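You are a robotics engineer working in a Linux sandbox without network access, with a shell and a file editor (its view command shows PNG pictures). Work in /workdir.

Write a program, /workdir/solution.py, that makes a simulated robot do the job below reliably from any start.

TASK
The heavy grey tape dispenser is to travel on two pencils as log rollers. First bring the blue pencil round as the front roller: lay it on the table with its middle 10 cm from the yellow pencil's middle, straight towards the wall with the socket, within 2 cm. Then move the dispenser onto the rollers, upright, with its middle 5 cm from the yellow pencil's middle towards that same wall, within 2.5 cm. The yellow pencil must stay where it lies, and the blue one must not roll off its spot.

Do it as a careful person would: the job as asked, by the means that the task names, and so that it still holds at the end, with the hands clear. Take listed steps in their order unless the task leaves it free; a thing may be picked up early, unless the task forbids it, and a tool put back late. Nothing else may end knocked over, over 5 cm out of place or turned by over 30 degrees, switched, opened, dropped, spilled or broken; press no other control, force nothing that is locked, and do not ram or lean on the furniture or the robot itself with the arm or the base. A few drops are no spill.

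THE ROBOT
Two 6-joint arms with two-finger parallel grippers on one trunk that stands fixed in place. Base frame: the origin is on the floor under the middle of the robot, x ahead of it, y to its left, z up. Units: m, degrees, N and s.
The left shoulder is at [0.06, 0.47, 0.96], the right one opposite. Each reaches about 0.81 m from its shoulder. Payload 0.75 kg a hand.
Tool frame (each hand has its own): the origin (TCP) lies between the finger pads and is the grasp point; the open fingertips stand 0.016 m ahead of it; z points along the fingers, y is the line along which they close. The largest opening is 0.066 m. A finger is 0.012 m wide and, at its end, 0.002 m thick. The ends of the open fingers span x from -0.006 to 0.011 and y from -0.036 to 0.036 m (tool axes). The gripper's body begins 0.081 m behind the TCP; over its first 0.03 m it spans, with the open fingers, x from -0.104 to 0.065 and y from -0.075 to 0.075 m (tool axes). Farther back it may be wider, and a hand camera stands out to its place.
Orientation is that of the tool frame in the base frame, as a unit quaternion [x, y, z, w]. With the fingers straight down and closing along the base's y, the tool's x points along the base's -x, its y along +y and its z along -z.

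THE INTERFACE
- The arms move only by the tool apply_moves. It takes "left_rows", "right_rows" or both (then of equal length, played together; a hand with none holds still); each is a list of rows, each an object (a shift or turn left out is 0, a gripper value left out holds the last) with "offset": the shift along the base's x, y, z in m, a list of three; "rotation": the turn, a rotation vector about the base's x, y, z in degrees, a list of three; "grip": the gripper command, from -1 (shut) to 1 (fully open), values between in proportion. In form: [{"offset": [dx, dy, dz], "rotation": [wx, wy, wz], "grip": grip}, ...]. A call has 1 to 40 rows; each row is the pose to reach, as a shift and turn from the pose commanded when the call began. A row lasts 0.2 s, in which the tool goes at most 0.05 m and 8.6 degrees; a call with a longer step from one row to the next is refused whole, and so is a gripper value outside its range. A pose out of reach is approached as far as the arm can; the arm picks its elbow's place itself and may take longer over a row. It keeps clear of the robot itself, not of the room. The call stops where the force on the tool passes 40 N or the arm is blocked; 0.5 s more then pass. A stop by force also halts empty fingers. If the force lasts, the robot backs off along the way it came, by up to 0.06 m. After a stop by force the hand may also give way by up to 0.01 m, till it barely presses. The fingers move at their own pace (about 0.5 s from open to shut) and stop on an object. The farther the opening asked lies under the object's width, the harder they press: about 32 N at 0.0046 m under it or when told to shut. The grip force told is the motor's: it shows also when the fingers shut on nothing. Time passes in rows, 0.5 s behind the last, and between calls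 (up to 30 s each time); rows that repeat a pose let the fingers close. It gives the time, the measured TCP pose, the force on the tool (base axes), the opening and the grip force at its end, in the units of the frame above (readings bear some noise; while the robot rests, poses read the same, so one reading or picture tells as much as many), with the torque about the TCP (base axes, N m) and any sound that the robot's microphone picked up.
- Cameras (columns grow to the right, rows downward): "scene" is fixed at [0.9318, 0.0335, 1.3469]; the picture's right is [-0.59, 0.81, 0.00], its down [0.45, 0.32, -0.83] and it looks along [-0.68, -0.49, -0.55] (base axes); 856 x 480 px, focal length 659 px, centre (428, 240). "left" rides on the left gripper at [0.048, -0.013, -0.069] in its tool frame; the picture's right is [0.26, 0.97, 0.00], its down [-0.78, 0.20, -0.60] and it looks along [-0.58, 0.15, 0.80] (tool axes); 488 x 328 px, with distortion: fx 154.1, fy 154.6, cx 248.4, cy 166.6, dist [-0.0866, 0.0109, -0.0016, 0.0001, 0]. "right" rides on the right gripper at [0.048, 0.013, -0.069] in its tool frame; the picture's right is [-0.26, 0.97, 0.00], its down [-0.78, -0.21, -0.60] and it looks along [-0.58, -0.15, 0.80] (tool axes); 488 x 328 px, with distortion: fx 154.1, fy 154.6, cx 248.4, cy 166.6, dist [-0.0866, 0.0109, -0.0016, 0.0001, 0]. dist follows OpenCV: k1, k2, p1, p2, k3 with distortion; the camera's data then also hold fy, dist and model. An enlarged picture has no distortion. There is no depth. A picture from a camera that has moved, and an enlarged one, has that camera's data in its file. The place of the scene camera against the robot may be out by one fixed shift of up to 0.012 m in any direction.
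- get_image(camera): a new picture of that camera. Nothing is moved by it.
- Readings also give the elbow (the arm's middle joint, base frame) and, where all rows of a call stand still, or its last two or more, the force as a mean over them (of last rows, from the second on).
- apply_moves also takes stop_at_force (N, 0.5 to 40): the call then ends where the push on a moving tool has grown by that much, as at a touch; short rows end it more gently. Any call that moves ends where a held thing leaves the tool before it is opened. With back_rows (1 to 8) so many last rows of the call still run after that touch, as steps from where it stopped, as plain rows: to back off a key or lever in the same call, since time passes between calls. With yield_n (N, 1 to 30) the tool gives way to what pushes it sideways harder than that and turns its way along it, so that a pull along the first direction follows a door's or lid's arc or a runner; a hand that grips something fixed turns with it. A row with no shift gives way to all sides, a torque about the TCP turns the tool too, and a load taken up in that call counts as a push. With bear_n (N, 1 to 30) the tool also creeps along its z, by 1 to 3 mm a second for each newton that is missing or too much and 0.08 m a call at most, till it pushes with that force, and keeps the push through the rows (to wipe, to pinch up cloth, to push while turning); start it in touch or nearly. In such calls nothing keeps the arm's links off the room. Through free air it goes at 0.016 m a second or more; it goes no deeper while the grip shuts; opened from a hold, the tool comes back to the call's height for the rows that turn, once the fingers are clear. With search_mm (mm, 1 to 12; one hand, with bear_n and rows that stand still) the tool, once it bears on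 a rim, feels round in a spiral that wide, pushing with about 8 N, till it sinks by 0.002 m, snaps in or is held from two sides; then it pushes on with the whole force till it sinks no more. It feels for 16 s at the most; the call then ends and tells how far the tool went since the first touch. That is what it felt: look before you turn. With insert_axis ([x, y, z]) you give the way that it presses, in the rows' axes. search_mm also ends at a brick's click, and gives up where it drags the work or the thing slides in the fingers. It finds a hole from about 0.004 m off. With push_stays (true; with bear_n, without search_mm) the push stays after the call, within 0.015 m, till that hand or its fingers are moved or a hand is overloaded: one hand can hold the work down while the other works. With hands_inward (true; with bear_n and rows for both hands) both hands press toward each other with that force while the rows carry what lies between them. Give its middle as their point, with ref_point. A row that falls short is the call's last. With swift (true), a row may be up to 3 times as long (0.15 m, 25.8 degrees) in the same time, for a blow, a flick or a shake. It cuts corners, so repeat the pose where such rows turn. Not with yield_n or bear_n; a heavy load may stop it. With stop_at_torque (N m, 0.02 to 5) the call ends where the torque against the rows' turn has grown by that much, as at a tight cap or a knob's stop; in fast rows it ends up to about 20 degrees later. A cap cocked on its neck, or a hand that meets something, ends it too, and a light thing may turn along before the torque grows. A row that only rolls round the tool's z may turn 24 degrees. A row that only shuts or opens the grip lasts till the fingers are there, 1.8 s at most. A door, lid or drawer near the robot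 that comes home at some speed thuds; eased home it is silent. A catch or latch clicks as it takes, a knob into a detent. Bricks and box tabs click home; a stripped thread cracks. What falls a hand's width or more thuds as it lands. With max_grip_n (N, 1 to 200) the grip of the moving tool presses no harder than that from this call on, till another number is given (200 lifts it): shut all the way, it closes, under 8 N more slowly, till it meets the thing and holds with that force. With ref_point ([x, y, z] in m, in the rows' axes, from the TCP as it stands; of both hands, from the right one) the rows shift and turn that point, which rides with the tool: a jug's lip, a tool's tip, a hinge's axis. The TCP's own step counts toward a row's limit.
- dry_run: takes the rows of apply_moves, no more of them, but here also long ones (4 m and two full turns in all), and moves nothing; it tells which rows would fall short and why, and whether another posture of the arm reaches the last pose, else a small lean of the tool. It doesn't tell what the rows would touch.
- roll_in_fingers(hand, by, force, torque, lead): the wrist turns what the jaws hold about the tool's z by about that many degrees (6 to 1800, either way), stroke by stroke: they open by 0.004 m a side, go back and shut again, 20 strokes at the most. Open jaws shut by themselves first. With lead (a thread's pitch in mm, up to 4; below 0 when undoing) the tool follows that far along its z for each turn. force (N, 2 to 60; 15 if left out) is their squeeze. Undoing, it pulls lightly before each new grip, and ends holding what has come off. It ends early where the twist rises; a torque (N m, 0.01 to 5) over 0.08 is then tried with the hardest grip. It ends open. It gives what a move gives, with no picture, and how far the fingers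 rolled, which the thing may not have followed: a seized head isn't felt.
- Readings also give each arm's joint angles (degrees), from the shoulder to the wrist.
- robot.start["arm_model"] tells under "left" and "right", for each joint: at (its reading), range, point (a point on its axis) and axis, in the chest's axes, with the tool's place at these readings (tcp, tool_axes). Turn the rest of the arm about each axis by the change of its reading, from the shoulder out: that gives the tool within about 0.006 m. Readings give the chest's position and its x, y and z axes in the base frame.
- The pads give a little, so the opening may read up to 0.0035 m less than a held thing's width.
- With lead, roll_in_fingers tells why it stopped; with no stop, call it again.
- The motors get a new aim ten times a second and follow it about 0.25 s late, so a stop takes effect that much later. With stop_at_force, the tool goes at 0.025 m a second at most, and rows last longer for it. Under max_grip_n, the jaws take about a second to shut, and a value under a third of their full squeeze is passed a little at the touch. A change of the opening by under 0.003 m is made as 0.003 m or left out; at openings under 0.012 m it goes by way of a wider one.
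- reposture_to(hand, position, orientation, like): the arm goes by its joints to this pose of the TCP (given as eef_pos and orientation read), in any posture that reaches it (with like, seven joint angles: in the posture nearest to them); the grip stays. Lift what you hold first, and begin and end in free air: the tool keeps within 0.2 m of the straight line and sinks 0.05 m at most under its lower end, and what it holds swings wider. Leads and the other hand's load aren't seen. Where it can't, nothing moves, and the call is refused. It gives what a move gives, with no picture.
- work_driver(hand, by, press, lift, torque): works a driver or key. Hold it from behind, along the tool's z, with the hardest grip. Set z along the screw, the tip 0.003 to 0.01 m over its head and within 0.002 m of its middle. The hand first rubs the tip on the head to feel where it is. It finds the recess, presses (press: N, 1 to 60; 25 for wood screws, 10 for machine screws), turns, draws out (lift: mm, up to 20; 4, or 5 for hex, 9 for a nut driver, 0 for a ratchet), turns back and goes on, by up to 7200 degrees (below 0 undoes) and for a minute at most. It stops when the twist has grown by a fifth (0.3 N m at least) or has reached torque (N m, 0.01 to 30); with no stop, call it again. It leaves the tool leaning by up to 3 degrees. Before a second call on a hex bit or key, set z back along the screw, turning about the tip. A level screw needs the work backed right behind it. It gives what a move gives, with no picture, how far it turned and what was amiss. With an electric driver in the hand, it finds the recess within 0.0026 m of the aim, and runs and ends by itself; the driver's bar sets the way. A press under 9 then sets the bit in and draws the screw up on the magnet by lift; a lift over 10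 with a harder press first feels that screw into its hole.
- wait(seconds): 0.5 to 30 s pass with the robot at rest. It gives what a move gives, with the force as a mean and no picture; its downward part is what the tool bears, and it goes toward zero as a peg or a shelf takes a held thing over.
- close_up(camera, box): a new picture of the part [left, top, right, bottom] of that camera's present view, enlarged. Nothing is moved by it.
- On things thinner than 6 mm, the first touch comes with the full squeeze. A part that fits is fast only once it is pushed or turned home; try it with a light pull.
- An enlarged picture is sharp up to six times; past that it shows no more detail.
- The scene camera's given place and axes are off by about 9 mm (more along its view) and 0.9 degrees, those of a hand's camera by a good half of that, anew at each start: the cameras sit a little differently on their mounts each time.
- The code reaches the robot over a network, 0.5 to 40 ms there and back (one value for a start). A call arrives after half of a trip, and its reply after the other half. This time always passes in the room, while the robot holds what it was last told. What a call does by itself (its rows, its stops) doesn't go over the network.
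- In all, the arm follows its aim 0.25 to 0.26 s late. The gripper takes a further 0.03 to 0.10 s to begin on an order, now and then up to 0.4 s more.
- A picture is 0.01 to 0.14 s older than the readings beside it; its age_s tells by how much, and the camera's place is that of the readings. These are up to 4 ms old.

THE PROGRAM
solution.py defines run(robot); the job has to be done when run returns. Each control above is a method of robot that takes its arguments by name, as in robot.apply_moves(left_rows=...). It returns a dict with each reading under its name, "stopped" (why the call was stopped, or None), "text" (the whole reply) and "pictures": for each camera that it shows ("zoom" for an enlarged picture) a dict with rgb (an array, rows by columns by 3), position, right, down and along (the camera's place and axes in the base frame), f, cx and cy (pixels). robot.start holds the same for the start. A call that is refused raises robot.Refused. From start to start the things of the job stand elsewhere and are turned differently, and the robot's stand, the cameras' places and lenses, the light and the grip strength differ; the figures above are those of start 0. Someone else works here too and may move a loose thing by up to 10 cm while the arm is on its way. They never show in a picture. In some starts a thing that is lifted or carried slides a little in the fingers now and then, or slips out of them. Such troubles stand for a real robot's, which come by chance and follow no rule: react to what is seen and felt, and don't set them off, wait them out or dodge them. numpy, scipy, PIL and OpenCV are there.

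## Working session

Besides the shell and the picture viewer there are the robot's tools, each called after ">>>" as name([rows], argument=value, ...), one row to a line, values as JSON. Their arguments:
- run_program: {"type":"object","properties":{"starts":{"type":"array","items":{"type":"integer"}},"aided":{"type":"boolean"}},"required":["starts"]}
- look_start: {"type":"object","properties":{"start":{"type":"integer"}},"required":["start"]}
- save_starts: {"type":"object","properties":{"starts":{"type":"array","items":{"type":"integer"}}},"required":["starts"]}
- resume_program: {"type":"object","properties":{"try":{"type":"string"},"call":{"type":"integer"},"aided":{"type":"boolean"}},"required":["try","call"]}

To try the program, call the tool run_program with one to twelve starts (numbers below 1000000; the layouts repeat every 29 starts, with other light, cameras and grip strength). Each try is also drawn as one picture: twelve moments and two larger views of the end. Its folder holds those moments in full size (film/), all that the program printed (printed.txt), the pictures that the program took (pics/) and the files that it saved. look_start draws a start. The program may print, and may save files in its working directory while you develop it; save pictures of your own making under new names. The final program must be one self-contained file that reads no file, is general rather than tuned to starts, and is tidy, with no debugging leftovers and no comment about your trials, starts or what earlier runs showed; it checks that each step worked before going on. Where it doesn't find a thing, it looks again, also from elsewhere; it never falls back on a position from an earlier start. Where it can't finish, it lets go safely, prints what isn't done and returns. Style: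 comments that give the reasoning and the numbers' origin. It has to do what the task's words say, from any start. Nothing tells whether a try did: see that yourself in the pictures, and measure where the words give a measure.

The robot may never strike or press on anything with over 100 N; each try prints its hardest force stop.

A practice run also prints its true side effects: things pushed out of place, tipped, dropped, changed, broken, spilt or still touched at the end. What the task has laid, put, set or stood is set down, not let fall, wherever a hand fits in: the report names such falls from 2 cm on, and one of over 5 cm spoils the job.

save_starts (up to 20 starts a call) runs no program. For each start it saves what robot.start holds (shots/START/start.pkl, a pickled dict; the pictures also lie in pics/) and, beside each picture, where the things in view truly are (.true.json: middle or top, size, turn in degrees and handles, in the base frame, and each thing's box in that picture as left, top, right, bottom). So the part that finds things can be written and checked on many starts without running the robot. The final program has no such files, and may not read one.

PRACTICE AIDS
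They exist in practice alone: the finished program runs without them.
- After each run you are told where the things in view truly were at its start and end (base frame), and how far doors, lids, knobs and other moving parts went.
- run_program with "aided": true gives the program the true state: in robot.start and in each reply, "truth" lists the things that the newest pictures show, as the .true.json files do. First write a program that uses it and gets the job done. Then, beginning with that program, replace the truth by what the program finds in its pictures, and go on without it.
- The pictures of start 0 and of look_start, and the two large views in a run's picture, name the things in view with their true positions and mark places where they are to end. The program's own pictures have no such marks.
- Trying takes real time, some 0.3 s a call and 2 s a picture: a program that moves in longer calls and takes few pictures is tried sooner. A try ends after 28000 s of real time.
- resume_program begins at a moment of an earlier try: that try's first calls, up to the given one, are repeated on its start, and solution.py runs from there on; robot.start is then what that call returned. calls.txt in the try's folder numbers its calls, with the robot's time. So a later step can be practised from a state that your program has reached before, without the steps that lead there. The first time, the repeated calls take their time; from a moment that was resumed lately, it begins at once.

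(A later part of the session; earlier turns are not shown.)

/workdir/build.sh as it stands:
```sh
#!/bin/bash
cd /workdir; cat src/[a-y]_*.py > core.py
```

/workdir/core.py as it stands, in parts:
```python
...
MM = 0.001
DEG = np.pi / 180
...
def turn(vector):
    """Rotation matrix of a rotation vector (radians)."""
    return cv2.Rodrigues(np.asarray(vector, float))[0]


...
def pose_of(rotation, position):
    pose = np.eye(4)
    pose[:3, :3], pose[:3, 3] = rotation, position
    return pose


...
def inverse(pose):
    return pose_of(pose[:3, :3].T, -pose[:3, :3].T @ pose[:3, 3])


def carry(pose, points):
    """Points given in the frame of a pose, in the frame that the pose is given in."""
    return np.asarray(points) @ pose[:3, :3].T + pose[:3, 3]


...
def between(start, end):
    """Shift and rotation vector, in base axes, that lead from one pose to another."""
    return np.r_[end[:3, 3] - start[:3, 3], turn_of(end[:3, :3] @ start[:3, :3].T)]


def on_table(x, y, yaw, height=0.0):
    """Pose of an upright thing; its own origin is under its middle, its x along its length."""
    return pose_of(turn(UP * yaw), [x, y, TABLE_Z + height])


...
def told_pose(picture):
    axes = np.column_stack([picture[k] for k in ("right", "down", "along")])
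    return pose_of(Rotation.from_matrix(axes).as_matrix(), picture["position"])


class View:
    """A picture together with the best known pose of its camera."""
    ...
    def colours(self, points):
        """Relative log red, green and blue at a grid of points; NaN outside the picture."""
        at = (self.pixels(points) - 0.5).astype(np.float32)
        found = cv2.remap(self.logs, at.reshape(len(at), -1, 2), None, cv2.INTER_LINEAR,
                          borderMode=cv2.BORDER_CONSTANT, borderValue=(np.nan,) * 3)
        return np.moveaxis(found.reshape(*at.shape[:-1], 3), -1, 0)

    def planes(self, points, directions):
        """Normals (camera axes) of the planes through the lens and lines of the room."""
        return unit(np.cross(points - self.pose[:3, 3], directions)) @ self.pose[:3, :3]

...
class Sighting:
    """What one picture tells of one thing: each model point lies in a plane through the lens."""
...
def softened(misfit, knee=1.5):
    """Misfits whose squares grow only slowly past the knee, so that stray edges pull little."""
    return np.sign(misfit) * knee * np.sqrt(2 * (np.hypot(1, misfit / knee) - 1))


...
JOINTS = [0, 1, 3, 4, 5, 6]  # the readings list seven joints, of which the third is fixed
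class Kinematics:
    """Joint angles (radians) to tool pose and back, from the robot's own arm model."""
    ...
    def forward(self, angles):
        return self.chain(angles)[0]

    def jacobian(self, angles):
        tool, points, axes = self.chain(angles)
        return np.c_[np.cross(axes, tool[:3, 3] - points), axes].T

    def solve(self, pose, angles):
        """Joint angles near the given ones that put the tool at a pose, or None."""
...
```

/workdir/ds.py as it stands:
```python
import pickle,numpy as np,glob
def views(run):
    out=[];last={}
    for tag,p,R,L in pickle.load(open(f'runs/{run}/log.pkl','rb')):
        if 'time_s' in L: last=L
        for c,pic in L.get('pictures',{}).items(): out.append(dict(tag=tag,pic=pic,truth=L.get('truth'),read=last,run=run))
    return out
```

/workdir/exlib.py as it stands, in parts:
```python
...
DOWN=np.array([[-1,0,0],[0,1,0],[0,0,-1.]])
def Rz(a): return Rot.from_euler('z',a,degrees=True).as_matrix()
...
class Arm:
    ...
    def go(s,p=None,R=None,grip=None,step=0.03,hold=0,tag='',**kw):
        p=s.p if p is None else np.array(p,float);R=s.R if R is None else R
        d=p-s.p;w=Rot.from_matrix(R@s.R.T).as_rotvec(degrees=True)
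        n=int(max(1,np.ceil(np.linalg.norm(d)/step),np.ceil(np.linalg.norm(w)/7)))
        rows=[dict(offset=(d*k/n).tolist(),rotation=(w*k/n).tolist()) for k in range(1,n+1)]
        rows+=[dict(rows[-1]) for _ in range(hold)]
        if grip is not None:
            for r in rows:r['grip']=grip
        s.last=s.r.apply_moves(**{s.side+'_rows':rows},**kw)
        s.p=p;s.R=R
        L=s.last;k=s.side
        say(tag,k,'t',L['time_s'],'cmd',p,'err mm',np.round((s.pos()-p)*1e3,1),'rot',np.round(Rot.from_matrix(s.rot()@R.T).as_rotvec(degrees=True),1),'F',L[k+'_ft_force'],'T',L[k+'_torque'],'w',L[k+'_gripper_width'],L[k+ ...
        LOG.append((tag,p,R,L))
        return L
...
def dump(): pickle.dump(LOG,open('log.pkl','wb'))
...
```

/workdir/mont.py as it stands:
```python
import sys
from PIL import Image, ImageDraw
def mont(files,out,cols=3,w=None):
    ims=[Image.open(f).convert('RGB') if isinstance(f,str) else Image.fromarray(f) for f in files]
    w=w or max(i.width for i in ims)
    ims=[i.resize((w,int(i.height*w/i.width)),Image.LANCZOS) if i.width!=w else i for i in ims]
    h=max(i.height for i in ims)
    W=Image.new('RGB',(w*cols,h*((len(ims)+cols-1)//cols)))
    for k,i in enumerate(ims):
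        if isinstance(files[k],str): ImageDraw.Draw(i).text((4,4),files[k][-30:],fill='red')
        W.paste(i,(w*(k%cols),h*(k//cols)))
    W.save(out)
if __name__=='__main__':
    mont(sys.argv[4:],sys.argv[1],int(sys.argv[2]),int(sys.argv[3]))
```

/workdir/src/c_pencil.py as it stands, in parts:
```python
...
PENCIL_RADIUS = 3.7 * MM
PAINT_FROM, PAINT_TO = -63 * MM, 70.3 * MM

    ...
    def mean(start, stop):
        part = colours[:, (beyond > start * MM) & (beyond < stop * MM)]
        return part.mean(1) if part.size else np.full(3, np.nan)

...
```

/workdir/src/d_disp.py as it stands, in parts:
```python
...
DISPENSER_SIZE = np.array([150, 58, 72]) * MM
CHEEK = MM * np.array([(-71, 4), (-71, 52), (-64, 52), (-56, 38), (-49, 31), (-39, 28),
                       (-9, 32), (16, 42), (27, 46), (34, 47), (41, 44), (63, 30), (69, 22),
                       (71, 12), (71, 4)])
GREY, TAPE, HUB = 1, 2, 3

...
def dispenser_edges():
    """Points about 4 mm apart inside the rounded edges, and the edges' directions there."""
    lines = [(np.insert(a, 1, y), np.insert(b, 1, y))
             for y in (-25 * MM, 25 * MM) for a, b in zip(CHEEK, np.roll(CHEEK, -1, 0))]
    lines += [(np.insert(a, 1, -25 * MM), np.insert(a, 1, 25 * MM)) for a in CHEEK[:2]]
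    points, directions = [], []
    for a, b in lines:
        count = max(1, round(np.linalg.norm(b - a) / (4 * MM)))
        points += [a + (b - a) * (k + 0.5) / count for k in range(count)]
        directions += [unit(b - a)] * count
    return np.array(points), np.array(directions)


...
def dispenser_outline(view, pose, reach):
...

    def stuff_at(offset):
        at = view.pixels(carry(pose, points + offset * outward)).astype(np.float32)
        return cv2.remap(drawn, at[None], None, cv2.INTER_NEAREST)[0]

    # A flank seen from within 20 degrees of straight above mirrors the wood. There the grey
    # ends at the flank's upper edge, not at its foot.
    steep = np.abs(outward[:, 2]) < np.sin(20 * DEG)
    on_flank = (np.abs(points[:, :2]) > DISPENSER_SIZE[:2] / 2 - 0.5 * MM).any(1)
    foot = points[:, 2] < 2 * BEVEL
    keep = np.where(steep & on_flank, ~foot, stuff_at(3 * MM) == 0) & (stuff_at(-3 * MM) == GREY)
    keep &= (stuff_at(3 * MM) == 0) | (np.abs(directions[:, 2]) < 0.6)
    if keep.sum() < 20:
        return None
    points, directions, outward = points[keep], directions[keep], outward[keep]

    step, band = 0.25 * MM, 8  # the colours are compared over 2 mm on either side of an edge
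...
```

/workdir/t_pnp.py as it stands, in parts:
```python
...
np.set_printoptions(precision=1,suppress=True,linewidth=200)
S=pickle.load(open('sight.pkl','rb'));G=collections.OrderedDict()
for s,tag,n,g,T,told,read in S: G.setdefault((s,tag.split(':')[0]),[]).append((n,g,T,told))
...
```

```bash
cd /workdir; cat > t_dim.py <<'E'
from core import *;import pickle,collections
from scipy.sparse import lil_matrix
np.set_printoptions(precision=2,suppress=True,linewidth=200)
S=pickle.load(open('sight.pkl','rb'));G=collections.OrderedDict()
for s,tag,n,g,T,told,read in S: G.setdefault((s,tag.split(':')[0]),[]).append((n,g,T,told))
G={k:L for k,L in G.items() if len(L)>1};K=list(G);starts=sorted({k[0] for k in K})
NP=6
def group(k,x,par,off):
    L=G[k];told=L[0][3];sg=np.array([.009]*3+[.013 if k[1]=='scene' else .035]*3)
    cam=inverse(pose_of(turn(x[3:]*sg[3:])@told[:3,:3],told[:3,3]+x[:3]*sg[:3]));o=[x]
    for n,g,T,_ in L:
        P=g.points.copy();d=off[starts.index(k[0]),['blue','yellow','disp'].index(n)]*.3*MM
        if n=='disp': P=P*(1+par[2:5]/[150,58,55]);P[:,0]+=par[5]*MM
        else: P[:,0]+=np.where(P[:,0]<0,par[0],par[1])*MM
        o.append(softened(np.sum(carry(cam@on_table(*(T['centre'][:2]+d),T['yaw']*DEG),P)*g.normals,1)/g.sigmas))
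    return np.concatenate(o)
NO=len(starts)*6
def f(z):
    off=z[NP:NP+NO].reshape(-1,3,2)
    return np.concatenate([z[:NP]/5,off.ravel()]+[group(k,z[NP+NO+6*i:][:6],z[:NP],off) for i,k in enumerate(K)])
r=least_squares(f,np.zeros(NP+NO+6*len(K)),max_nfev=8)
print('paint from,to, disp L,W,H,x',r.x[:NP],np.sqrt(np.diag(np.linalg.inv(r.jac.T@r.jac)))[:NP],2*r.cost,len(r.fun))
for i,k in enumerate(K):
    if k[1][0] in 'dy':print(k,np.round(r.x[NP+NO+6*i:][:6]*([9]*3+[2]*3),1),np.round(np.array([x for x in S if x[0]==k[0] and x[1].startswith(k[1])][0][6][('right' if k[0]%29==0 else 'left')+'_joint angles'])[JOINTS]))
E
time python3 t_dim.py
```

```text
paint from,to, disp L,W,H,x [ 0.96  2.56 -0.97 -1.57  0.8   1.03] [0.34 0.45 0.47 0.19 0.55 0.28] 377.45148039212114 2611
(0, 'd22') [10.8 -4.1 -5.9 -1.1  1.  -2.1] [  4.  55.  14.  -0. 111.  41.]
(0, 'd10') [ 9.2 -4.6 -4.8 -0.7  1.3 -1.2] [ 4. 50. 50. -0. 82. 41.]
(0, 'd16') [ 9.8 -3.9 -5.8 -1.2  1.  -1.6] [ 4. 50. 41. -0. 92. 41.]
(0, 'y16') [ 6.7 -0.8 -6.7 -1.9  0.8 -1.1] [-20.  21.  89.  -0.  72.  17.]
(3, 'd22') [ 4.8  8.5 -8.9  0.8 -1.3 -2.2] [43.  6. 97.  0. 77. 43.]
(3, 'd10') [ 2.9  8.2 -6.9  0.9 -1.1 -2.8] [ 43.  15. 109.   0.  56.  43.]
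(3, 'd16') [ 4.3  8.4 -7.7  0.8 -1.  -2.7] [ 43.  11. 105.   0.  66.  43.]
(3, 'y16') [ 5.5  7.7 -8.1  0.5 -1.1 -2.2] [54. 30. 73.  0. 77. 54.]
(9, 'd22') [ 3.2 -0.  -9.5  1.  -1.4 -0.1] [60. 18. 80.  0. 82. 60.]
(9, 'd10') [ 1.3 -2.4 -7.5  1.1 -0.9 -0.9] [60. 26. 92.  0. 62. 60.]
(9, 'd16') [ 2.9 -1.1 -8.4  1.1 -1.  -0.7] [60. 23. 88.  0. 71. 60.]
(9, 'y16') [ -5.5   0.4 -14.3   2.   -1.6   1.2] [ 60.  62.  16.   0. 103.  60.]
(14, 'd22') [ 5.3  5.7  2.2  1.8  2.2 -2.2] [44. 14. 86.  0. 80. 44.]
(14, 'd10') [ 5.6  3.2  3.1  2.1  2.6 -2.5] [44. 21. 99.  0. 59. 44.]
(14, 'd16') [ 3.5  2.2  3.7  2.4  1.8 -2.5] [44. 18. 95.  0. 69. 44.]
(14, 'y16') [ 1.   4.1  2.8  2.5  0.5 -2.1] [57. 47. 43. -0. 90. 57.]
(24, 'd22') [ 1.7  1.1  6.3 -1.   2.1  2.2] [42. 10. 91.  0. 78. 41.]
(24, 'd10') [ 2.4 -0.2  6.8 -1.   2.2  2.8] [ 42.  19. 102.  -0.  58.  41.]
(24, 'd16') [ 2.7 -0.5  6.8 -0.8  2.3  2.6] [42. 16. 98.  0. 67. 41.]
(24, 'y16') [ 1.4  0.9  9.5 -0.4  2.   1.7] [57. 54. 31. -0. 95. 57.]
(58, 'd22') [ 2.5 -2.1 -1.3 -0.5  1.2 -2.7] [  4.  56.  13.   0. 111.  41.]
(58, 'd10') [ 0.1 -2.  -1.2 -0.4  1.2 -2. ] [ 4. 50. 50.  0. 81. 41.]
(58, 'd16') [ 1.3 -1.6 -1.  -0.6  1.3 -2.3] [ 4. 50. 42.  0. 91. 41.]
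(58, 'y16') [-0.5  0.9 -2.2 -1.3  1.3 -1.8] [-20.  21.  89.   0.  72.  17.]
real	0m11.775s
user	0m13.722s
sys	0m0.083s
```

```bash
cd /workdir
python3 - <<'E'
s=open('src/c_pencil.py').read()
s=s.replace("-63 * MM, 70.3 * MM","-62.3 * MM, 72.6 * MM")
open('src/c_pencil.py','w').write(s)
s=open('src/d_disp.py').read()
s=s.replace('''CHEEK = MM * np.array([(-71, 4), (-71, 52), (-64, 52), (-56, 38), (-49, 31), (-39, 28),
                       (-9, 32), (16, 42), (27, 46), (34, 47), (41, 44), (63, 30), (69, 22),
                       (71, 12), (71, 4)])
''','''CHEEK = MM * np.array([(-70, 4), (-70, 53), (-63, 53), (-55, 39), (-48, 31), (-38, 28),
                       (-8, 32), (17, 43), (28, 47), (35, 48), (42, 45), (63, 30), (69, 22),
                       (71, 12), (71, 4)])
CHEEK_Y = 24.2 * MM
''').replace("for y in (-25 * MM, 25 * MM)","for y in (-CHEEK_Y, CHEEK_Y)").replace("(np.insert(a, 1, -25 * MM), np.insert(a, 1, 25 * MM))","(np.insert(a, 1, -CHEEK_Y), np.insert(a, 1, CHEEK_Y))")
s=s.replace("DISPENSER_SIZE[:2] / 2 - 0.5 * MM","DISPENSER_SIZE[:2] / 2 - 1.5 * MM")
open('src/d_disp.py','w').write(s)
E
cat > src/e_tips.py <<'E'
# ---------------------------------------------------------------------------- fingertips

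TIP_AHEAD = 16 * MM  # of the TCP
TIP_CORNER_X = 2.5 * MM  # the fingertip's corner on the camera's side, in the tool frame


def find_fingertips(view, tool, opening):
    """A sighting of the fingertips' inner corners, where they stand out against the table."""
    x, y = np.meshgrid(np.arange(-20, 22, 0.2) * MM, np.arange(-14, 22, 0.2) * MM, indexing="ij")
    points, normals = [], []
    for side in (-1, 1):
        grid = carry(tool, np.stack([x, side * (opening / 2 + y), np.full_like(x, TIP_AHEAD)], -1))
        light = view.colours(grid)[1]
        labels = cv2.connectedComponents(np.uint8(~(light > -0.75)))[1]
        roots = labels[:5, -60:][labels[:5, -60:] > 0]
        if not roots.size:
            continue
        finger = labels == np.bincount(roots).argmax()
        corner = np.unravel_index(np.where(finger, x - y, -1).argmax(), x.shape)
        dx, dy = x - x[corner], y - y[corner]
        # A true corner fills up to a quarter of a small circle about it, on the finger's side.
        near = np.hypot(dx, dy) < 5 * MM
        inside = near & (dx < MM) & (dy > -MM)
        if (near.sum() < 1500 or (labels[near & ~inside] > 0).mean() > 0.03
                or not 0.12 < finger[near].mean() < 0.35):
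            continue
        for axis in tool[:3, :2].T:
            points.append([TIP_CORNER_X, side * opening / 2, TIP_AHEAD])
            normals.append(view.planes(grid[corner], axis))
        TIPLOG.append((side, x[corner] / MM, side * (opening / 2 + y[corner]) / MM))  #DEV
    if len(points) < 4:
        return None
    return Sighting(tool, points, normals, [0.25 * MM] * 4)


TIPLOG = []  #DEV
E
./build.sh; cat > t_tips.py <<'E'
from core import *;import pickle,os
from ds import views
np.set_printoptions(precision=1,suppress=True,linewidth=200)
def go(p,r,side):
    tool=pose_of(Rotation.from_quat(r[side+'_orientation']).as_matrix(),r[side+'_eef_pos']);TIPLOG.clear()
    g=find_fingertips(View(p,told_pose(p)),tool,r[side+'_gripper_width'])
    return np.array(TIPLOG)[:,1:].ravel() if g else None
A={'left':[],'right':[]}
for s in sorted(int(x) for x in os.listdir('shots')):
    d=pickle.load(open(f'shots/{s}/start.pkl','rb'))
    for side in A:
        g=go(d['pictures'][side],d,side)
        if g is not None:A[side].append(g)
for k,a in A.items(): print(k,len(a),np.mean(a,0),np.std(a,0))
for s in (0,3,9,14,24,58):
    for v in views(f'004_start{s}'):
        if v['tag'].endswith('tips') or v['tag'] in('b20:full','d10:full'):
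            side='left' if v['tag'][0]=='d' and s%29 else 'right';g=go(v['pic'],v['read'],side)
            if g is not None: print(s,v['tag'],side,g)
E
python3 t_tips.py
```

```text
left 23 [  7.4 -32.8   7.4  33.5] [3.3 3.9 3.5 3.9]
right 7 [  8.9 -32.7   9.1  31.6] [4.3 3.3 4.1 3.8]
0 d10:full right [ 13.8 -36.3  13.2  34.3]
3 d10:full left [  8.8 -40.2   8.2  29.8]
9 d10:full left [  4.2 -34.4   3.   38.4]
24 d10:full left [  8.8 -30.8   9.   32.2]
58 d10:full right [  5.4 -30.2   6.2  37.6]
```

```bash
cd /workdir; cat > t_x.py <<'E'
from core import *
from ds import views
from mont import mont
a=[]
for s in (0,3,9,14,24,58):
    for v in views(f'004_start{s}'):
        if v['tag'] in('b10:tips','d22:tips'):
            side='left' if v['tag'][0]=='d' and s%29 else 'right';r=v['read'];p=v['pic']
            tool=pose_of(Rotation.from_quat(r[side+'_orientation']).as_matrix(),r[side+'_eef_pos'])
            x,y=np.meshgrid(np.arange(30,-25,-.3)*MM,np.arange(-60,60,.3)*MM,indexing='ij')
            g=View(p,told_pose(p)).colours(carry(tool,np.stack([x,y,0*x+.016],-1)))[1]
            im=np.dstack([np.clip(np.nan_to_num(g,nan=-3)*100+230,0,255)]*3).astype('u1');im[np.abs(g+.75)<.06]=(255,0,0)
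            im[100,::3]=(0,255,0);im[::3,[90,310]]=(0,255,0);a.append(im)
mont(a,'pics/a.png',4)
E
python3 t_x.py
```

```text
(no output)
```

View /workdir/pics/a.png

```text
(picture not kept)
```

```bash
cd /workdir; python3 - <<'E'
s=open('src/e_tips.py').read()
s=s.replace("TIP_CORNER_X = 2.5 * MM ","TIP_CORNER_X = 8 * MM ").replace("np.arange(-20, 22, 0.2) * MM, np.arange(-14, 22, 0.2) * MM","np.arange(-10, 26, 0.2) * MM, np.arange(-18, 20, 0.2) * MM")
s=s.replace("np.uint8(~(light > -0.75))","np.uint8(light < -0.75)").replace("roots = labels[:5, -60:][labels[:5, -60:] > 0]","roots = labels[(labels > 0) & (x < 0) & (y > 10 * MM)]")
s=s.replace("(labels[near & ~inside] > 0).mean() > 0.03","(light[near & ~inside] > -0.75).mean() < 0.97")
open('src/e_tips.py','w').write(s)
E
./build.sh; python3 t_tips.py; cat > t_fr.py <<'E'
from core import *;import pickle
np.set_printoptions(precision=2,suppress=True,linewidth=200)
for run,s in (('003_start1',1),('004_start3',3),('004_start24',24)):
    st=pickle.load(open(f'shots/{s}/start.pkl','rb'));K={k:Kinematics(st,k) for k in('left','right')};prev={k:K[k].at for k in K};off=set()
    for tag,p,R,r in pickle.load(open(f'runs/{run}/log.pkl','rb')):
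        if 'time_s' not in r: continue
        side=min(K,key=lambda k:np.linalg.norm(p-r[k+'_eef_pos']));k=K[side]
        if 'out of reach' in r['text']: off.add(side)
        q=np.array(r[side+'_joint angles'])[JOINTS]*DEG;T=pose_of(Rotation.from_quat(r[side+'_orientation']).as_matrix(),r[side+'_eef_pos'])
        fk=np.abs(between(k.forward(q),T)[:3]).max()/MM
        q=k.solve(T,q);qc=k.solve(pose_of(R,p),q)
        if side not in off and not(tag=='down' and p[2]>.78): print(s,tag.ljust(6),side[0],'dq',np.round((q-prev[side])/DEG).astype(int),'lag',(qc-q)/DEG,'tau',-k.jacobian(q).T@np.r_[r[side+'_ft_force'],r[side+'_torque']],'%.1f'%fk)
        prev[side]=q
E
python3 t_fr.py
```

```text
left 28 [  6.3 -31.2   7.   33.4] [4.5 5.6 4.2 4.6]
right 7 [  8.9 -32.7   9.   31.6] [4.3 3.3 4.1 3.8]
0 d10:full right [ 13.8 -36.3  13.2  34.3]
3 d22:tips left [ -3.  -18.8   8.6  29.2]
3 d10:full left [  8.8 -40.2   8.4  30. ]
9 d22:tips left [  3.8 -34.4   2.8  38.4]
9 d10:full left [  4.2 -34.4   3.   38.4]
24 d10:full left [  9.  -31.    9.   32.2]
58 d10:full right [  5.2 -30.    6.2  37.6]
1 above  r dq [ -2   6   9   0 -17  -2] lag [-0.03  1.01 -0.17 -0.14 -0.28  0.13] tau [-0.5   2.53  2.02 -0.2   0.12 -0.04] 0.4
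1 above  r dq [  0   7   7   0 -15   0] lag [ 0.02  1.56 -1.04 -0.28  0.28  0.3 ] tau [-0.3   2.8   2.58 -0.05  0.5   0.04] 0.3
1 half   r dq [ 0  0  0  0 -1  0] lag [ 0.03  1.41 -1.39 -0.28  0.78  0.31] tau [-0.43  2.62  2.81 -0.12  0.67 -0.  ] 0.5
1 shut   r dq [0 0 0 0 0 0] lag [ 0.04  1.42 -1.48 -0.28  0.86  0.31] tau [-0.02  2.39  2.49 -0.02  0.53 -0.01] 0.3
1 half   r dq [0 0 0 0 0 0] lag [ 0.01  1.37 -1.44 -0.17  0.79  0.22] tau [-0.2   1.1  -0.24 -0.05 -0.64  0.02] 0.8
1 down   r dq [ 0  1  0  0 -1  0] lag [-0.01  1.52 -1.23 -0.22  0.76  0.25] tau [ 0.14  3.04  2.55  0.04  0.44 -0.02] 0.2
1 down   r dq [0 0 0 0 0 0] lag [ 0.13  2.08 -1.2  -0.36  0.4   0.49] tau [-0.26  5.21  2.26 -0.2  -0.52 -0.02] 0.5
1 down   r dq [0 0 0 0 0 0] lag [ 0.15  2.62 -1.13 -0.29  0.03  0.69] tau [ 0.5   8.09  2.44  0.04 -1.38  0.1 ] 0.7
1 down   r dq [0 0 0 0 0 0] lag [ 0.15  3.26 -1.07 -0.09 -0.49  0.67] tau [ 0.91  9.82  0.74  0.24 -3.06  0.18] 0.6
1 down   r dq [ 0  0  0  0 -1  0] lag [ 0.54  3.78 -1.04  0.19  0.11  0.64] tau [ 1.45  8.72  0.03  0.41 -3.02  0.12] 0.3
1 down   r dq [0 0 0 0 0 0] lag [ 0.48  4.4  -1.1   0.28 -0.19  0.41] tau [ 1.27 11.46  0.36  0.45 -3.75  0.22] 0.2
1 up     r dq [  0 -10  -7   0  23   1] lag [ 0.12 -1.25 -1.26 -0.02  0.72 -0.1 ] tau [ 0.19 -3.69 -2.22  0.15  0.3   0.01] 0.3
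1 above  l dq [ -1   2   6   0 -10  -1] lag [-0.31  1.04  0.28  0.07 -0.68 -0.32] tau [-0.15  2.7   2.84 -0.15  0.58 -0.04] 0.4
1 above  l dq [  0   5   7   0 -12   0] lag [-0.12  1.27 -0.19  0.09 -0.28 -0.16] tau [-0.38  2.58  2.56 -0.18  0.46 -0.02] 0.3
3 up     l dq [  0  -1 -16   0  19   0] lag [ 0.19 -1.75 -0.27 -0.19  0.22 -0.03] tau [ 0.26 -3.06 -1.88  0.25  0.57  0.02] 0.4
3 park   l dq [-40 -31  31   0  -2 -41] lag [ 0.01 -1.26  1.29 -0.69 -0.49  0.14] tau [-0.25  0.15  4.37 -0.11  3.    0.01] 0.1
3 up     r dq [  0  -1 -21   0  23   0] lag [ 0.06 -1.38 -0.07  0.04  0.42 -0.05] tau [-0.03 -2.75 -1.96 -0.02  0.   -0.01] 0.4
3 park   r dq [-60 -45  52   0  -7 -61] lag [-0.34 -0.97  1.86 -0.92 -1.34 -0.2 ] tau [ 0.02 -0.24  2.97  0.05  2.46 -0.02] 0.1
3 survey r dq [ 56  60 -61   0   1  56] lag [ 0.12  0.23  0.12 -0.25  0.03  0.23] tau [ 0.31 -2.8  -6.41  0.06 -4.71  0.03] 0.6
3 b20    r dq [ -7   0   3   1   0 -97] lag [ 0.25 -3.09  2.93 -1.25 -2.5   0.11] tau [-0.1  -2.07 -0.17 -0.14  1.2  -0.03] 0.2
3 b10    r dq [ -3  -2  24   0 -21  -3] lag [ 0.02 -2.58  1.98 -1.21 -2.46  0.31] tau [-0.04  0.6   5.41 -0.06  3.71 -0.02] 0.3
3 b10    r dq [0 0 0 0 0 0] lag [ 0.22 -2.51  1.88 -1.44 -2.33  0.76] tau [-0.37 -0.93  2.36 -0.13  2.44 -0.02] 0.1Traceback (most recent call last):
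  File "/workdir/t_fr.py", line 11, in <module>
    q=k.solve(T,q);qc=k.solve(pose_of(R,p),q)
                      ~~~~~~~^^^^^^^^^^^^^^^^
  File "/workdir/core.py", line 539, in solve
    gap = between(self.forward(angles), pose)
                  ~~~~~~~~~~~~^^^^^^^^
  File "/workdir/core.py", line 530, in forward
    return self.chain(angles)[0]
           ~~~~~~~~~~^^^^^^^^
  File "/workdir/core.py", line 522, in chain
    for point, axis, angle in zip(self.points, self.axes, angles - self.at):
                                                          ~~~~~~~^~~~~~~~~
TypeError: unsupported operand type(s) for -: 'NoneType' and 'float'
```

```bash
cd /workdir; grep -h "right" runs/004_start3/dev.txt | grep cmd | cut -c1-110 | head -8; cat exlib.py > solution.py; cat >> solution.py <<'E'
def run(robot):
    L=Arm(robot,'left');R=Arm(robot,'right')
    R.go([.33,-.35,1.0],tag='r')
    L.go([.36,.15,.95],DOWN,tag='go')
    L.go([.36,.15,.88],DOWN,tag='go')
    for i in range(2):L.go(tag='hold',hold=4)
    for ax in (1,0,2):
        for sg in (1,-1):
            for i in range(6): L.go(L.p+np.eye(3)[ax]*sg*(.002 if ax<2 else .005),tag='xyz'[ax]+'+-'[sg<0],hold=1)
    for i in range(3):
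        L.go([.36,.0,.95],Rz(60)@DOWN,tag='far',hold=2);L.go([.36,.15,.95],DOWN,tag='back',hold=2);L.go([.36,.15,.88],DOWN,tag='low',hold=2)
    L.last=robot.wait(seconds=3);L.go(tag='waited')
    L.go(L.p+[0,0,-.02],tag='stopf',stop_at_force=15)
    L.go(L.p+[0,0,.08],tag='up');L.go(tag='hold',hold=4);L.go(tag='hold',hold=4)
    dump()
E
```

```text
up right t 5.2 cmd [ 0.2828 -0.0617  1.05  ] err mm [  2.1   2.6 -11.6] rot [-0.9  0.5 -0.1] F [-0.8, -1.3, -6
park right t 8.5 cmd [ 0.3  -0.47  1.05] err mm [3.6 4.7 5.6] rot [0.9 0.5 0.1] F [10.4, 0.2, 1.5] T [-0.06, -
survey right t 12.9 cmd [ 0.3485 -0.0215  0.96  ] err mm [0.5 0.3 2.8] rot [0.5 0.  0.1] F [-13.1, -21.5, -6.0
b20 right t 16.7 cmd [ 0.396 -0.071  0.96 ] err mm [ -0.5   2.7 -12.8] rot [-1.2  2.7 -0.2] F [2.4, 3.3, -4.7]
b10 right t 18.7 cmd [ 0.396 -0.111  0.86 ] err mm [ -4.4   0.9 -12.5] rot [-1.5  2.9 -0.2] F [13.7, 15.0, -2.
b10 right t 19.6 cmd [ 0.396 -0.111  0.86 ] err mm [ -3.6   0.3 -12.3] rot [-1.2  3.   0. ] F [6.6, 8.3, -4.9]
g10 right t 21.3 cmd [0.401 0.068 0.86 ] err mm [ -1.2 -52.2  -0.5] rot [-0.2  1.9  0. ] F [-3.7, -6.1, 2.1] T
 right t 22.1 cmd [0.401 0.068 0.96 ] err mm [  -3.   -53.6 -103.9] rot [-1.   2.4  0. ] F [1.8, 1.4, -1.7] T 
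```

>>> run_program(starts=[10], aided=true)

```text
start 10: the program ran to its end; ended at 71 s after 56 calls; force stops 0; side effects: none; picture: runs/005_start10/film.png
truly, at the start (base frame, m): pencil middle [0.453, -0.214, 0.764], turned -90.0 degrees; table front strip top [0.375, -0.22, 0.76], turned -90.0 degrees; tape dispenser middle [0.327, 0.157, 0.796], turned 0.0 degrees; pencil middle [0.375, -0.05, 0.764], turned -90.0 degrees; water brush middle [0.564, -0.169, 0.772], turned 147.0 degrees; brush head middle [0.62, -0.128, 0.772], turned 151.0 degrees; blue card middle [0.585, 0.135, 0.76], its own corners [[0.526, 0.172, 0.76], [0.531, 0.09, 0.76], [0.644, 0.098, 0.76], [0.639, 0.18, 0.76]], 100% lying open; gift box lid middle [0.585, 0.28, 0.788], turned -94.0 degrees; pen cap middle [0.596, -0.05, 0.771], turned -103.0 degrees; pen cap middle [0.586, -0.004, 0.771], turned -105.0 degrees; pen cap middle [0.603, 0.004, 0.771], turned 72.0 degrees; pen cap middle [0.606, -0.039, 0.771], turned 74.0 degrees; gift box middle [0.585, 0.28, 0.776], turned -94.0 degrees; blank white card middle [0.567, -0.416, 0.765], its own corners [[0.525, -0.472, 0.765], [0.607, -0.473, 0.765], [0.609, -0.36, 0.765], [0.527, -0.359, 0.765]], 100% lying open; pen cap middle [0.61, -0.025, 0.771], turned -95.0 degrees; flamingo card middle [0.669, -0.148, 0.765], its own corners [[0.607, -0.115, 0.765], [0.618, -0.197, 0.765], [0.73, -0.181, 0.765], [0.719, -0.1, 0.765]], 100% lying open
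truly, at the end (base frame, m): pencil middle [0.453, -0.214, 0.764], turned -90.0 degrees; table front strip top [0.375, -0.22, 0.76], turned -90.0 degrees; tape dispenser middle [0.392, 0.097, 0.796], turned -1.0 degrees; pencil middle [0.375, -0.05, 0.764], turned -90.0 degrees; blue card middle [0.585, 0.135, 0.76], its own corners [[0.526, 0.172, 0.76], [0.531, 0.09, 0.76], [0.644, 0.098, 0.76], [0.639, 0.18, 0.76]], 100% lying open; gift box lid middle [0.585, 0.28, 0.788], turned -94.0 degrees; gift box middle [0.585, 0.28, 0.776], turned -94.0 degrees; pen cap middle [0.586, -0.004, 0.771], turned -105.0 degrees; pen cap middle [0.603, 0.004, 0.771], turned 72.0 degrees; blank white card middle [0.567, -0.416, 0.765], its own corners [[0.525, -0.472, 0.765], [0.607, -0.473, 0.765], [0.609, -0.36, 0.765], [0.527, -0.359, 0.765]], 100% lying open; pen cap middle [0.61, -0.025, 0.771], turned -95.0 degrees; pen cap middle [0.596, -0.05, 0.771], turned -103.0 degrees; pen cap middle [0.606, -0.039, 0.771], turned 74.0 degrees; water brush middle [0.564, -0.169, 0.772], turned 147.0 degrees; harbour brush pen middle [0.638, -0.02, 0.77], turned -105.0 degrees; tumbler middle [0.59, 0.42, 0.806], turned -90.0 degrees
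```

```bash
cd /workdir; cat > t_fr.py <<'E'
from core import *;import pickle,glob
np.set_printoptions(precision=1,suppress=True,linewidth=200)
st=pickle.load(open(f'shots/10/start.pkl','rb'));k=Kinematics(st,'left');side='left';prev=k.at
for tag,p,R,r in pickle.load(open(sorted(glob.glob('runs/*_start10'))[-1]+'/log.pkl','rb'))[1:]:
    q=np.array(r[side+'_joint angles'])[JOINTS]*DEG;T=pose_of(Rotation.from_quat(r[side+'_orientation']).as_matrix(),r[side+'_eef_pos'])
    qc=k.solve(pose_of(R,p),q);J=k.jacobian(q)
    print(tag.ljust(5),between(pose_of(R,p),T)/([MM]*3+[DEG]*3),'dq',(q-prev)/DEG,'lag',(qc-q)/DEG,'F',np.round(r[side+'_ft_force']).astype(int),[x[:40] for x in r if 'reach' in x]);prev=q
E
python3 t_fr.py | sed 's/  */ /g'
```

```text
go [-0.3 -1. 7.7 -0.5 -0.5 -0.2] dq [ -5. 0. 16. -0.1 -17.6 -5. ] lag [-0.2 0.8 0.4 0.1 -0.5 -0. ] F [ 2 -4 7] []
go [-1.1 1. 8.3 -0.6 -0.7 -0.2] dq [ -0.1 4. 7.9 0.1 -12.1 -0.2] lag [-0.1 1.5 -0.6 0. -0. 0.2] F [ 2 -3 6] []
hold [-1.5 1.2 6.9 -0.6 -0.6 -0.2] dq [ 0. 0.2 0.1 0. -0.2 0. ] lag [-0.1 1.3 -0.7 0. 0.2 0.2] F [ 2 -2 5] []
hold [-1.6 1.4 6.5 -0.5 -0.6 -0.2] dq [0. 0. 0.1 0. 0. 0. ] lag [-0.1 1.3 -0.8 0. 0.2 0.2] F [ 1 -2 5] []
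y+ [-1.8 1.5 4.4 -0.5 -0.5 -0.2] dq [-0.2 0. 0.4 0. -0.2 -0.2] lag [-0.1 1.1 -0.8 0. 0.2 0.2] F [ 4 -5 5] []
y+ [-1.9 1.1 3.2 -0.3 -0.3 -0.2] dq [-0.1 0. 0.2 0. 0. -0.1] lag [-0.1 0.8 -0.6 0. 0.1 0.1] F [ 6 -6 4] []
y+ [-1.8 1.1 2.3 -0.1 -0.1 -0.2] dq [-0.2 0. 0.2 0. -0.1 -0.2] lag [-0.1 0.6 -0.4 0. 0. 0.1] F [ 6 -7 3] []
y+ [-1.6 1.5 0.6 0.1 0. -0.2] dq [-0.2 0. 0.4 0. -0.1 -0.2] lag [-0.1 0.3 -0.4 0. -0. 0.1] F [ 7 -8 3] []
y+ [-2.2 1. -1.3 0.2 0.1 -0.2] dq [-0.1 0. 0.4 0. -0.3 -0.1] lag [-0.2 0.1 -0.4 0. 0.1 0.1] F [ 7 -9 1] []
y+ [-1.8 1.3 -2.2 0.3 0.3 -0.2] dq [-0.3 0. 0.3 0. 0. -0.3] lag [-0.1 -0.1 -0.3 0. -0. 0.2] F [ 8 -10 1] []
y- [-1.8 3.4 -2.2 0.3 0.3 -0.2] dq [ 0. 0. 0. 0. -0.1 0. ] lag [ 0.1 0.1 -0.7 0. 0.2 0.4] F [ 1 -1 -2] []
y- [-1.9 5.2 -2.1 0.3 0.2 -0.2] dq [0. 0. 0. 0. 0. 0.] lag [ 0.3 0.3 -1.1 0. 0.4 0.5] F [-1 2 -2] []
y- [-1.5 4.4 -0.6 0. 0. -0.2] dq [ 0.2 0. -0.4 0. 0.1 0.2] lag [ 0.3 0.6 -1.1 0. 0.4 0.5] F [-9 9 -3] []
y- [-1.4 4.9 0.8 0. 0. -0.2] dq [ 0.2 0. -0.3 0. 0.3 0.2] lag [ 0.3 0.8 -1.2 0. 0.3 0.5] F [-8 9 -3] []
y- [-1.4 5.2 2.1 -0.2 -0.2 -0.2] dq [ 0.1 0. -0.3 0. 0. 0.1] lag [ 0.3 1.1 -1.3 0. 0.4 0.6] F [-9 11 -2] []
y- [-1.7 3.8 3.4 -0.3 -0.2 -0.3] dq [ 0.3 0.2 -0.6 0. 0.3 0.3] lag [ 0.2 1.1 -1.1 0. 0.3 0.5] F [-11 13 -2] []
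x+ [-2.9 3.5 2.9 -0.3 -0.2 -0.3] dq [ 0. 0.2 -0.2 0.1 0. 0. ] lag [ 0. 1.2 -1.3 -0.1 0.4 0.3] F [-11 12 -2] []
x+ [-3.2 3. 3.4 -0.3 -0.3 -0.2] dq [-0.1 0.1 -0.4 0. 0.2 -0.1] lag [-0.1 1.3 -1.2 -0.1 0.4 0.2] F [-11 11 -2] []
x+ [-3.7 2.7 2.7 -0.3 -0.3 -0.2] dq [-0.1 0.3 -0.3 0. 0. -0.1] lag [-0.1 1.2 -1.3 -0.1 0.5 0.1] F [-12 12 -2] []
x+ [-3.3 3.3 3.1 -0.3 -0.3 -0.2] dq [-0.3 0.2 -0.3 0. 0.2 -0.2] lag [-0. 1.3 -1.4 -0.1 0.5 0.1] F [-12 11 -2] []
x+ [-3.7 3.2 2.5 -0.3 -0.3 -0.2] dq [-0.1 0.2 -0.3 0. 0. -0.2] lag [-0.1 1.3 -1.5 -0.1 0.6 0.1] F [-12 12 -2] []
x+ [-3.5 3.6 3.2 -0.3 -0.3 -0.2] dq [-0.3 0.2 -0.5 0. 0.3 -0.3] lag [-0. 1.3 -1.4 -0.1 0.5 0.2] F [-12 11 -2] []
x- [-1.3 3.3 3.3 -0.3 -0.3 -0.2] dq [0. 0.1 0. 0. 0. 0. ] lag [ 0.2 1. -1. -0.1 0.3 0.4] F [-6 5 1] []
x- [ 0. 2.7 3.2 -0.3 -0.3 -0.2] dq [0.1 0. 0. 0. 0. 0.1] lag [ 0.3 0.8 -0.6 -0.1 0.2 0.5] F [ 2 -2 4] []
x- [ 0.7 1.8 2.5 -0.3 -0.2 -0.2] dq [ 0.3 0. 0.1 0. -0.1 0.2] lag [ 0.2 0.5 -0.3 -0.1 0.1 0.5] F [ 6 -5 5] []
x- [-0.6 2. 0.2 0. 0. -0.2] dq [ 0.2 0. 0.5 0. -0.2 0.3] lag [ 0.1 0.3 -0.4 -0.1 0.2 0.4] F [ 8 -6 3] []
x- [ 0. 2.5 -0.9 0.1 0.2 -0.2] dq [0.1 0. 0.3 0. 0. 0.1] lag [ 0.2 0.1 -0.4 -0.1 0. 0.5] F [ 9 -8 1] []
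x- [-0.5 2.7 -2.9 0.3 0.3 -0.2] dq [ 0.2 0. 0.3 0. -0.1 0.2] lag [ 0.2 -0.2 -0.3 -0.1 -0. 0.5] F [ 9 -9 0] []
z+ [-1.6 3.6 -7.6 0.6 0.6 -0.2] dq [ 0.1 -0.1 0.1 0. 0.4 0. ] lag [ 0.1 -0.5 -0.8 -0.1 0.4 0.5] F [ 6 -5 -6] []
z+ [ -3.3 5.3 -11.3 1. 1.1 -0.2] dq [ 0. -0.1 -0.1 0. 0.9 0. ] lag [ 0.1 -0.8 -1.1 -0.1 0.3 0.5] F [ 1 1 -9] []
z+ [ -3.9 5.8 -11.7 1. 1.1 -0.2] dq [ 0. -0.5 -0.2 0. 0.7 0. ] lag [ 0.1 -0.7 -1.3 -0.1 0.4 0.5] F [ 0 2 -9] []
z+ [ -3.5 5.3 -11.8 1. 1.1 -0.2] dq [ 0. -0.3 -0.6 0. 0.9 0.1] lag [ 0.1 -0.8 -1.1 -0.1 0.3 0.4] F [ 0 0 -9] []
z+ [ -3.3 4.8 -11.8 1. 1.1 -0.2] dq [ 0. -0.3 -0.5 0. 0.8 0. ] lag [ 0.1 -0.8 -1.1 -0.1 0.3 0.4] F [ -1 3 -10] []
z+ [ -3.4 5. -11.9 1. 1.1 -0.2] dq [ 0. -0.4 -0.4 0. 0.8 0. ] lag [ 0.1 -0.8 -1.1 -0.1 0.4 0.4] F [ 0 2 -9] []
z- [-2.5 4. -6.7 0.8 0.8 -0.2] dq [ 0. 0. 0. 0. -0.4 0. ] lag [ 0.1 -0.4 -0.7 -0.1 -0.1 0.4] F [ 4 -5 -3] []
z- [-0.9 2.1 -1.9 0.3 0.3 -0.2] dq [ 0. 0. 0.1 0. -0.8 0. ] lag [ 0.1 -0.1 -0.3 -0.1 -0.1 0.4] F [ 9 -10 1] []
z- [-0.3 1.2 1.4 -0.1 0. -0.2] dq [ 0. 0. 0.3 0. -0.8 0. ] lag [ 0.1 0.3 -0.2 -0.1 -0.1 0.4] F [ 8 -7 4] []
z- [-0.6 1.5 3.6 -0.2 -0.2 -0.2] dq [ 0. 0. 0.6 0. -0.9 0. ] lag [ 0.1 0.7 -0.4 -0.1 0. 0.4] F [ 6 -6 4] []
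z- [-0.3 1.3 6.7 -0.6 -0.5 -0.2] dq [ 0. 0. 0.4 0. -0.8 0. ] lag [ 0.1 1.1 -0.4 -0.1 -0. 0.4] F [ 4 -4 5] []
z- [-0.6 1.3 8.2 -0.7 -0.6 -0.2] dq [ 0. 0.1 0.6 0. -0.8 0. ] lag [ 0.1 1.4 -0.6 -0.1 -0. 0.4] F [ 3 -3 6] []
far [-0.3 2.9 0.3 0.9 -0.6 0. ] dq [ 10.9 25. -55.7 -1. 31.9 71.1] lag [-0.2 0.3 -0.3 0.9 -0.3 -0.1] F [-12 20 -4] []
back [-1.3 -0.6 -8.1 0.7 0.6 0.1] dq [-10.6 -27.4 48.4 0.9 -20.4 -70.4] lag [-0.2 -0.9 -0.2 0. 0.1 -0.3] F [ 13 -14 1] []
low [-0.5 -0.7 9. -0.8 -0.7 0.1] dq [ -0.1 2.5 7. 0.1 -11.5 -0.1] lag [-0.1 1.3 -0.3 -0.1 -0. -0.2] F [ 2 -2 6] []
far [-0.4 2.2 2.1 0.9 -0.6 -0.3] dq [ 10.8 25.1 -56. -1. 32.3 70.2] lag [-0.3 0.1 0.3 0.9 -0.7 0.2] F [-17 28 -8] []
back [-1.4 0.9 -7.9 0.8 0.9 0.2] dq [-10.9 -27.6 49. 1.1 -20.5 -70.3] lag [ 0. -0.9 -0.2 -0.2 -0.2 -0.1] F [ 13 -15 2] []
low [ 0. 1. 9.4 -0.7 -0.5 0.2] dq [ -0.1 2.5 6.9 0. -11.4 -0.1] lag [ 0.1 1.3 -0.2 -0.2 -0.4 -0. ] F [ 2 -4 6] []
far [-0.6 2.3 1.3 0.7 -0.8 -0.3] dq [ 11. 24.6 -54.9 -1.2 31.2 70.5] lag [-0.3 0.6 -0.7 1. -0. 0.1] F [-17 27 -8] []
back [-0.6 0.6 -6.9 0.8 0.9 -0.1] dq [-10.9 -27. 47.6 1.2 -19.6 -70.7] lag [ 0. -1. 0.2 -0.2 -0.4 0.2] F [ 12 -15 1] []
low [-0.1 0.5 7.2 -0.7 -0.3 -0.1] dq [ -0.1 2.5 7.4 0. -11.9 -0.1] lag [ 0.1 1.2 -0.3 -0.2 -0.1 0.3] F [ 2 -3 5] []
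waited [-0.8 1.3 6.3 -0.6 -0.3 0. ] dq [ 0. 0.1 0.2 0. -0.1 0. ] lag [ 0.1 1.1 -0.5 -0.2 -0. 0.3] F [ 1 -1 6] []
stopf [-0.4 1. 7.9 -0.7 -0.5 0. ] dq [ 0. 1.5 1.4 0. -3.2 0. ] lag [ 0.1 1.4 -0.5 -0.2 0. 0.3] F [ 3 -3 6] []
up [ -2.4 3. -14.8 1. 1.3 -0.1] dq [ 0. -3.4 -6.5 0.1 12.5 0. ] lag [ 0.1 -1.2 -1.1 -0.3 0.6 0.3] F [-2 1 -8] []
hold [ -2.1 3.3 -13.2 1. 1.3 -0.1] dq [-0.1 -0.1 -0.1 0. 0.1 -0.1] lag [ 0.2 -1.1 -1. -0.3 0.5 0.4] F [ 0 -1 -8] []
hold [ -1.8 3. -12.7 0.9 1.1 -0.1] dq [ 0. 0. -0.1 0. 0.1 0. ] lag [ 0.2 -1.1 -0.9 -0.3 0.4 0.4] F [ 0 -1 -7] []
```

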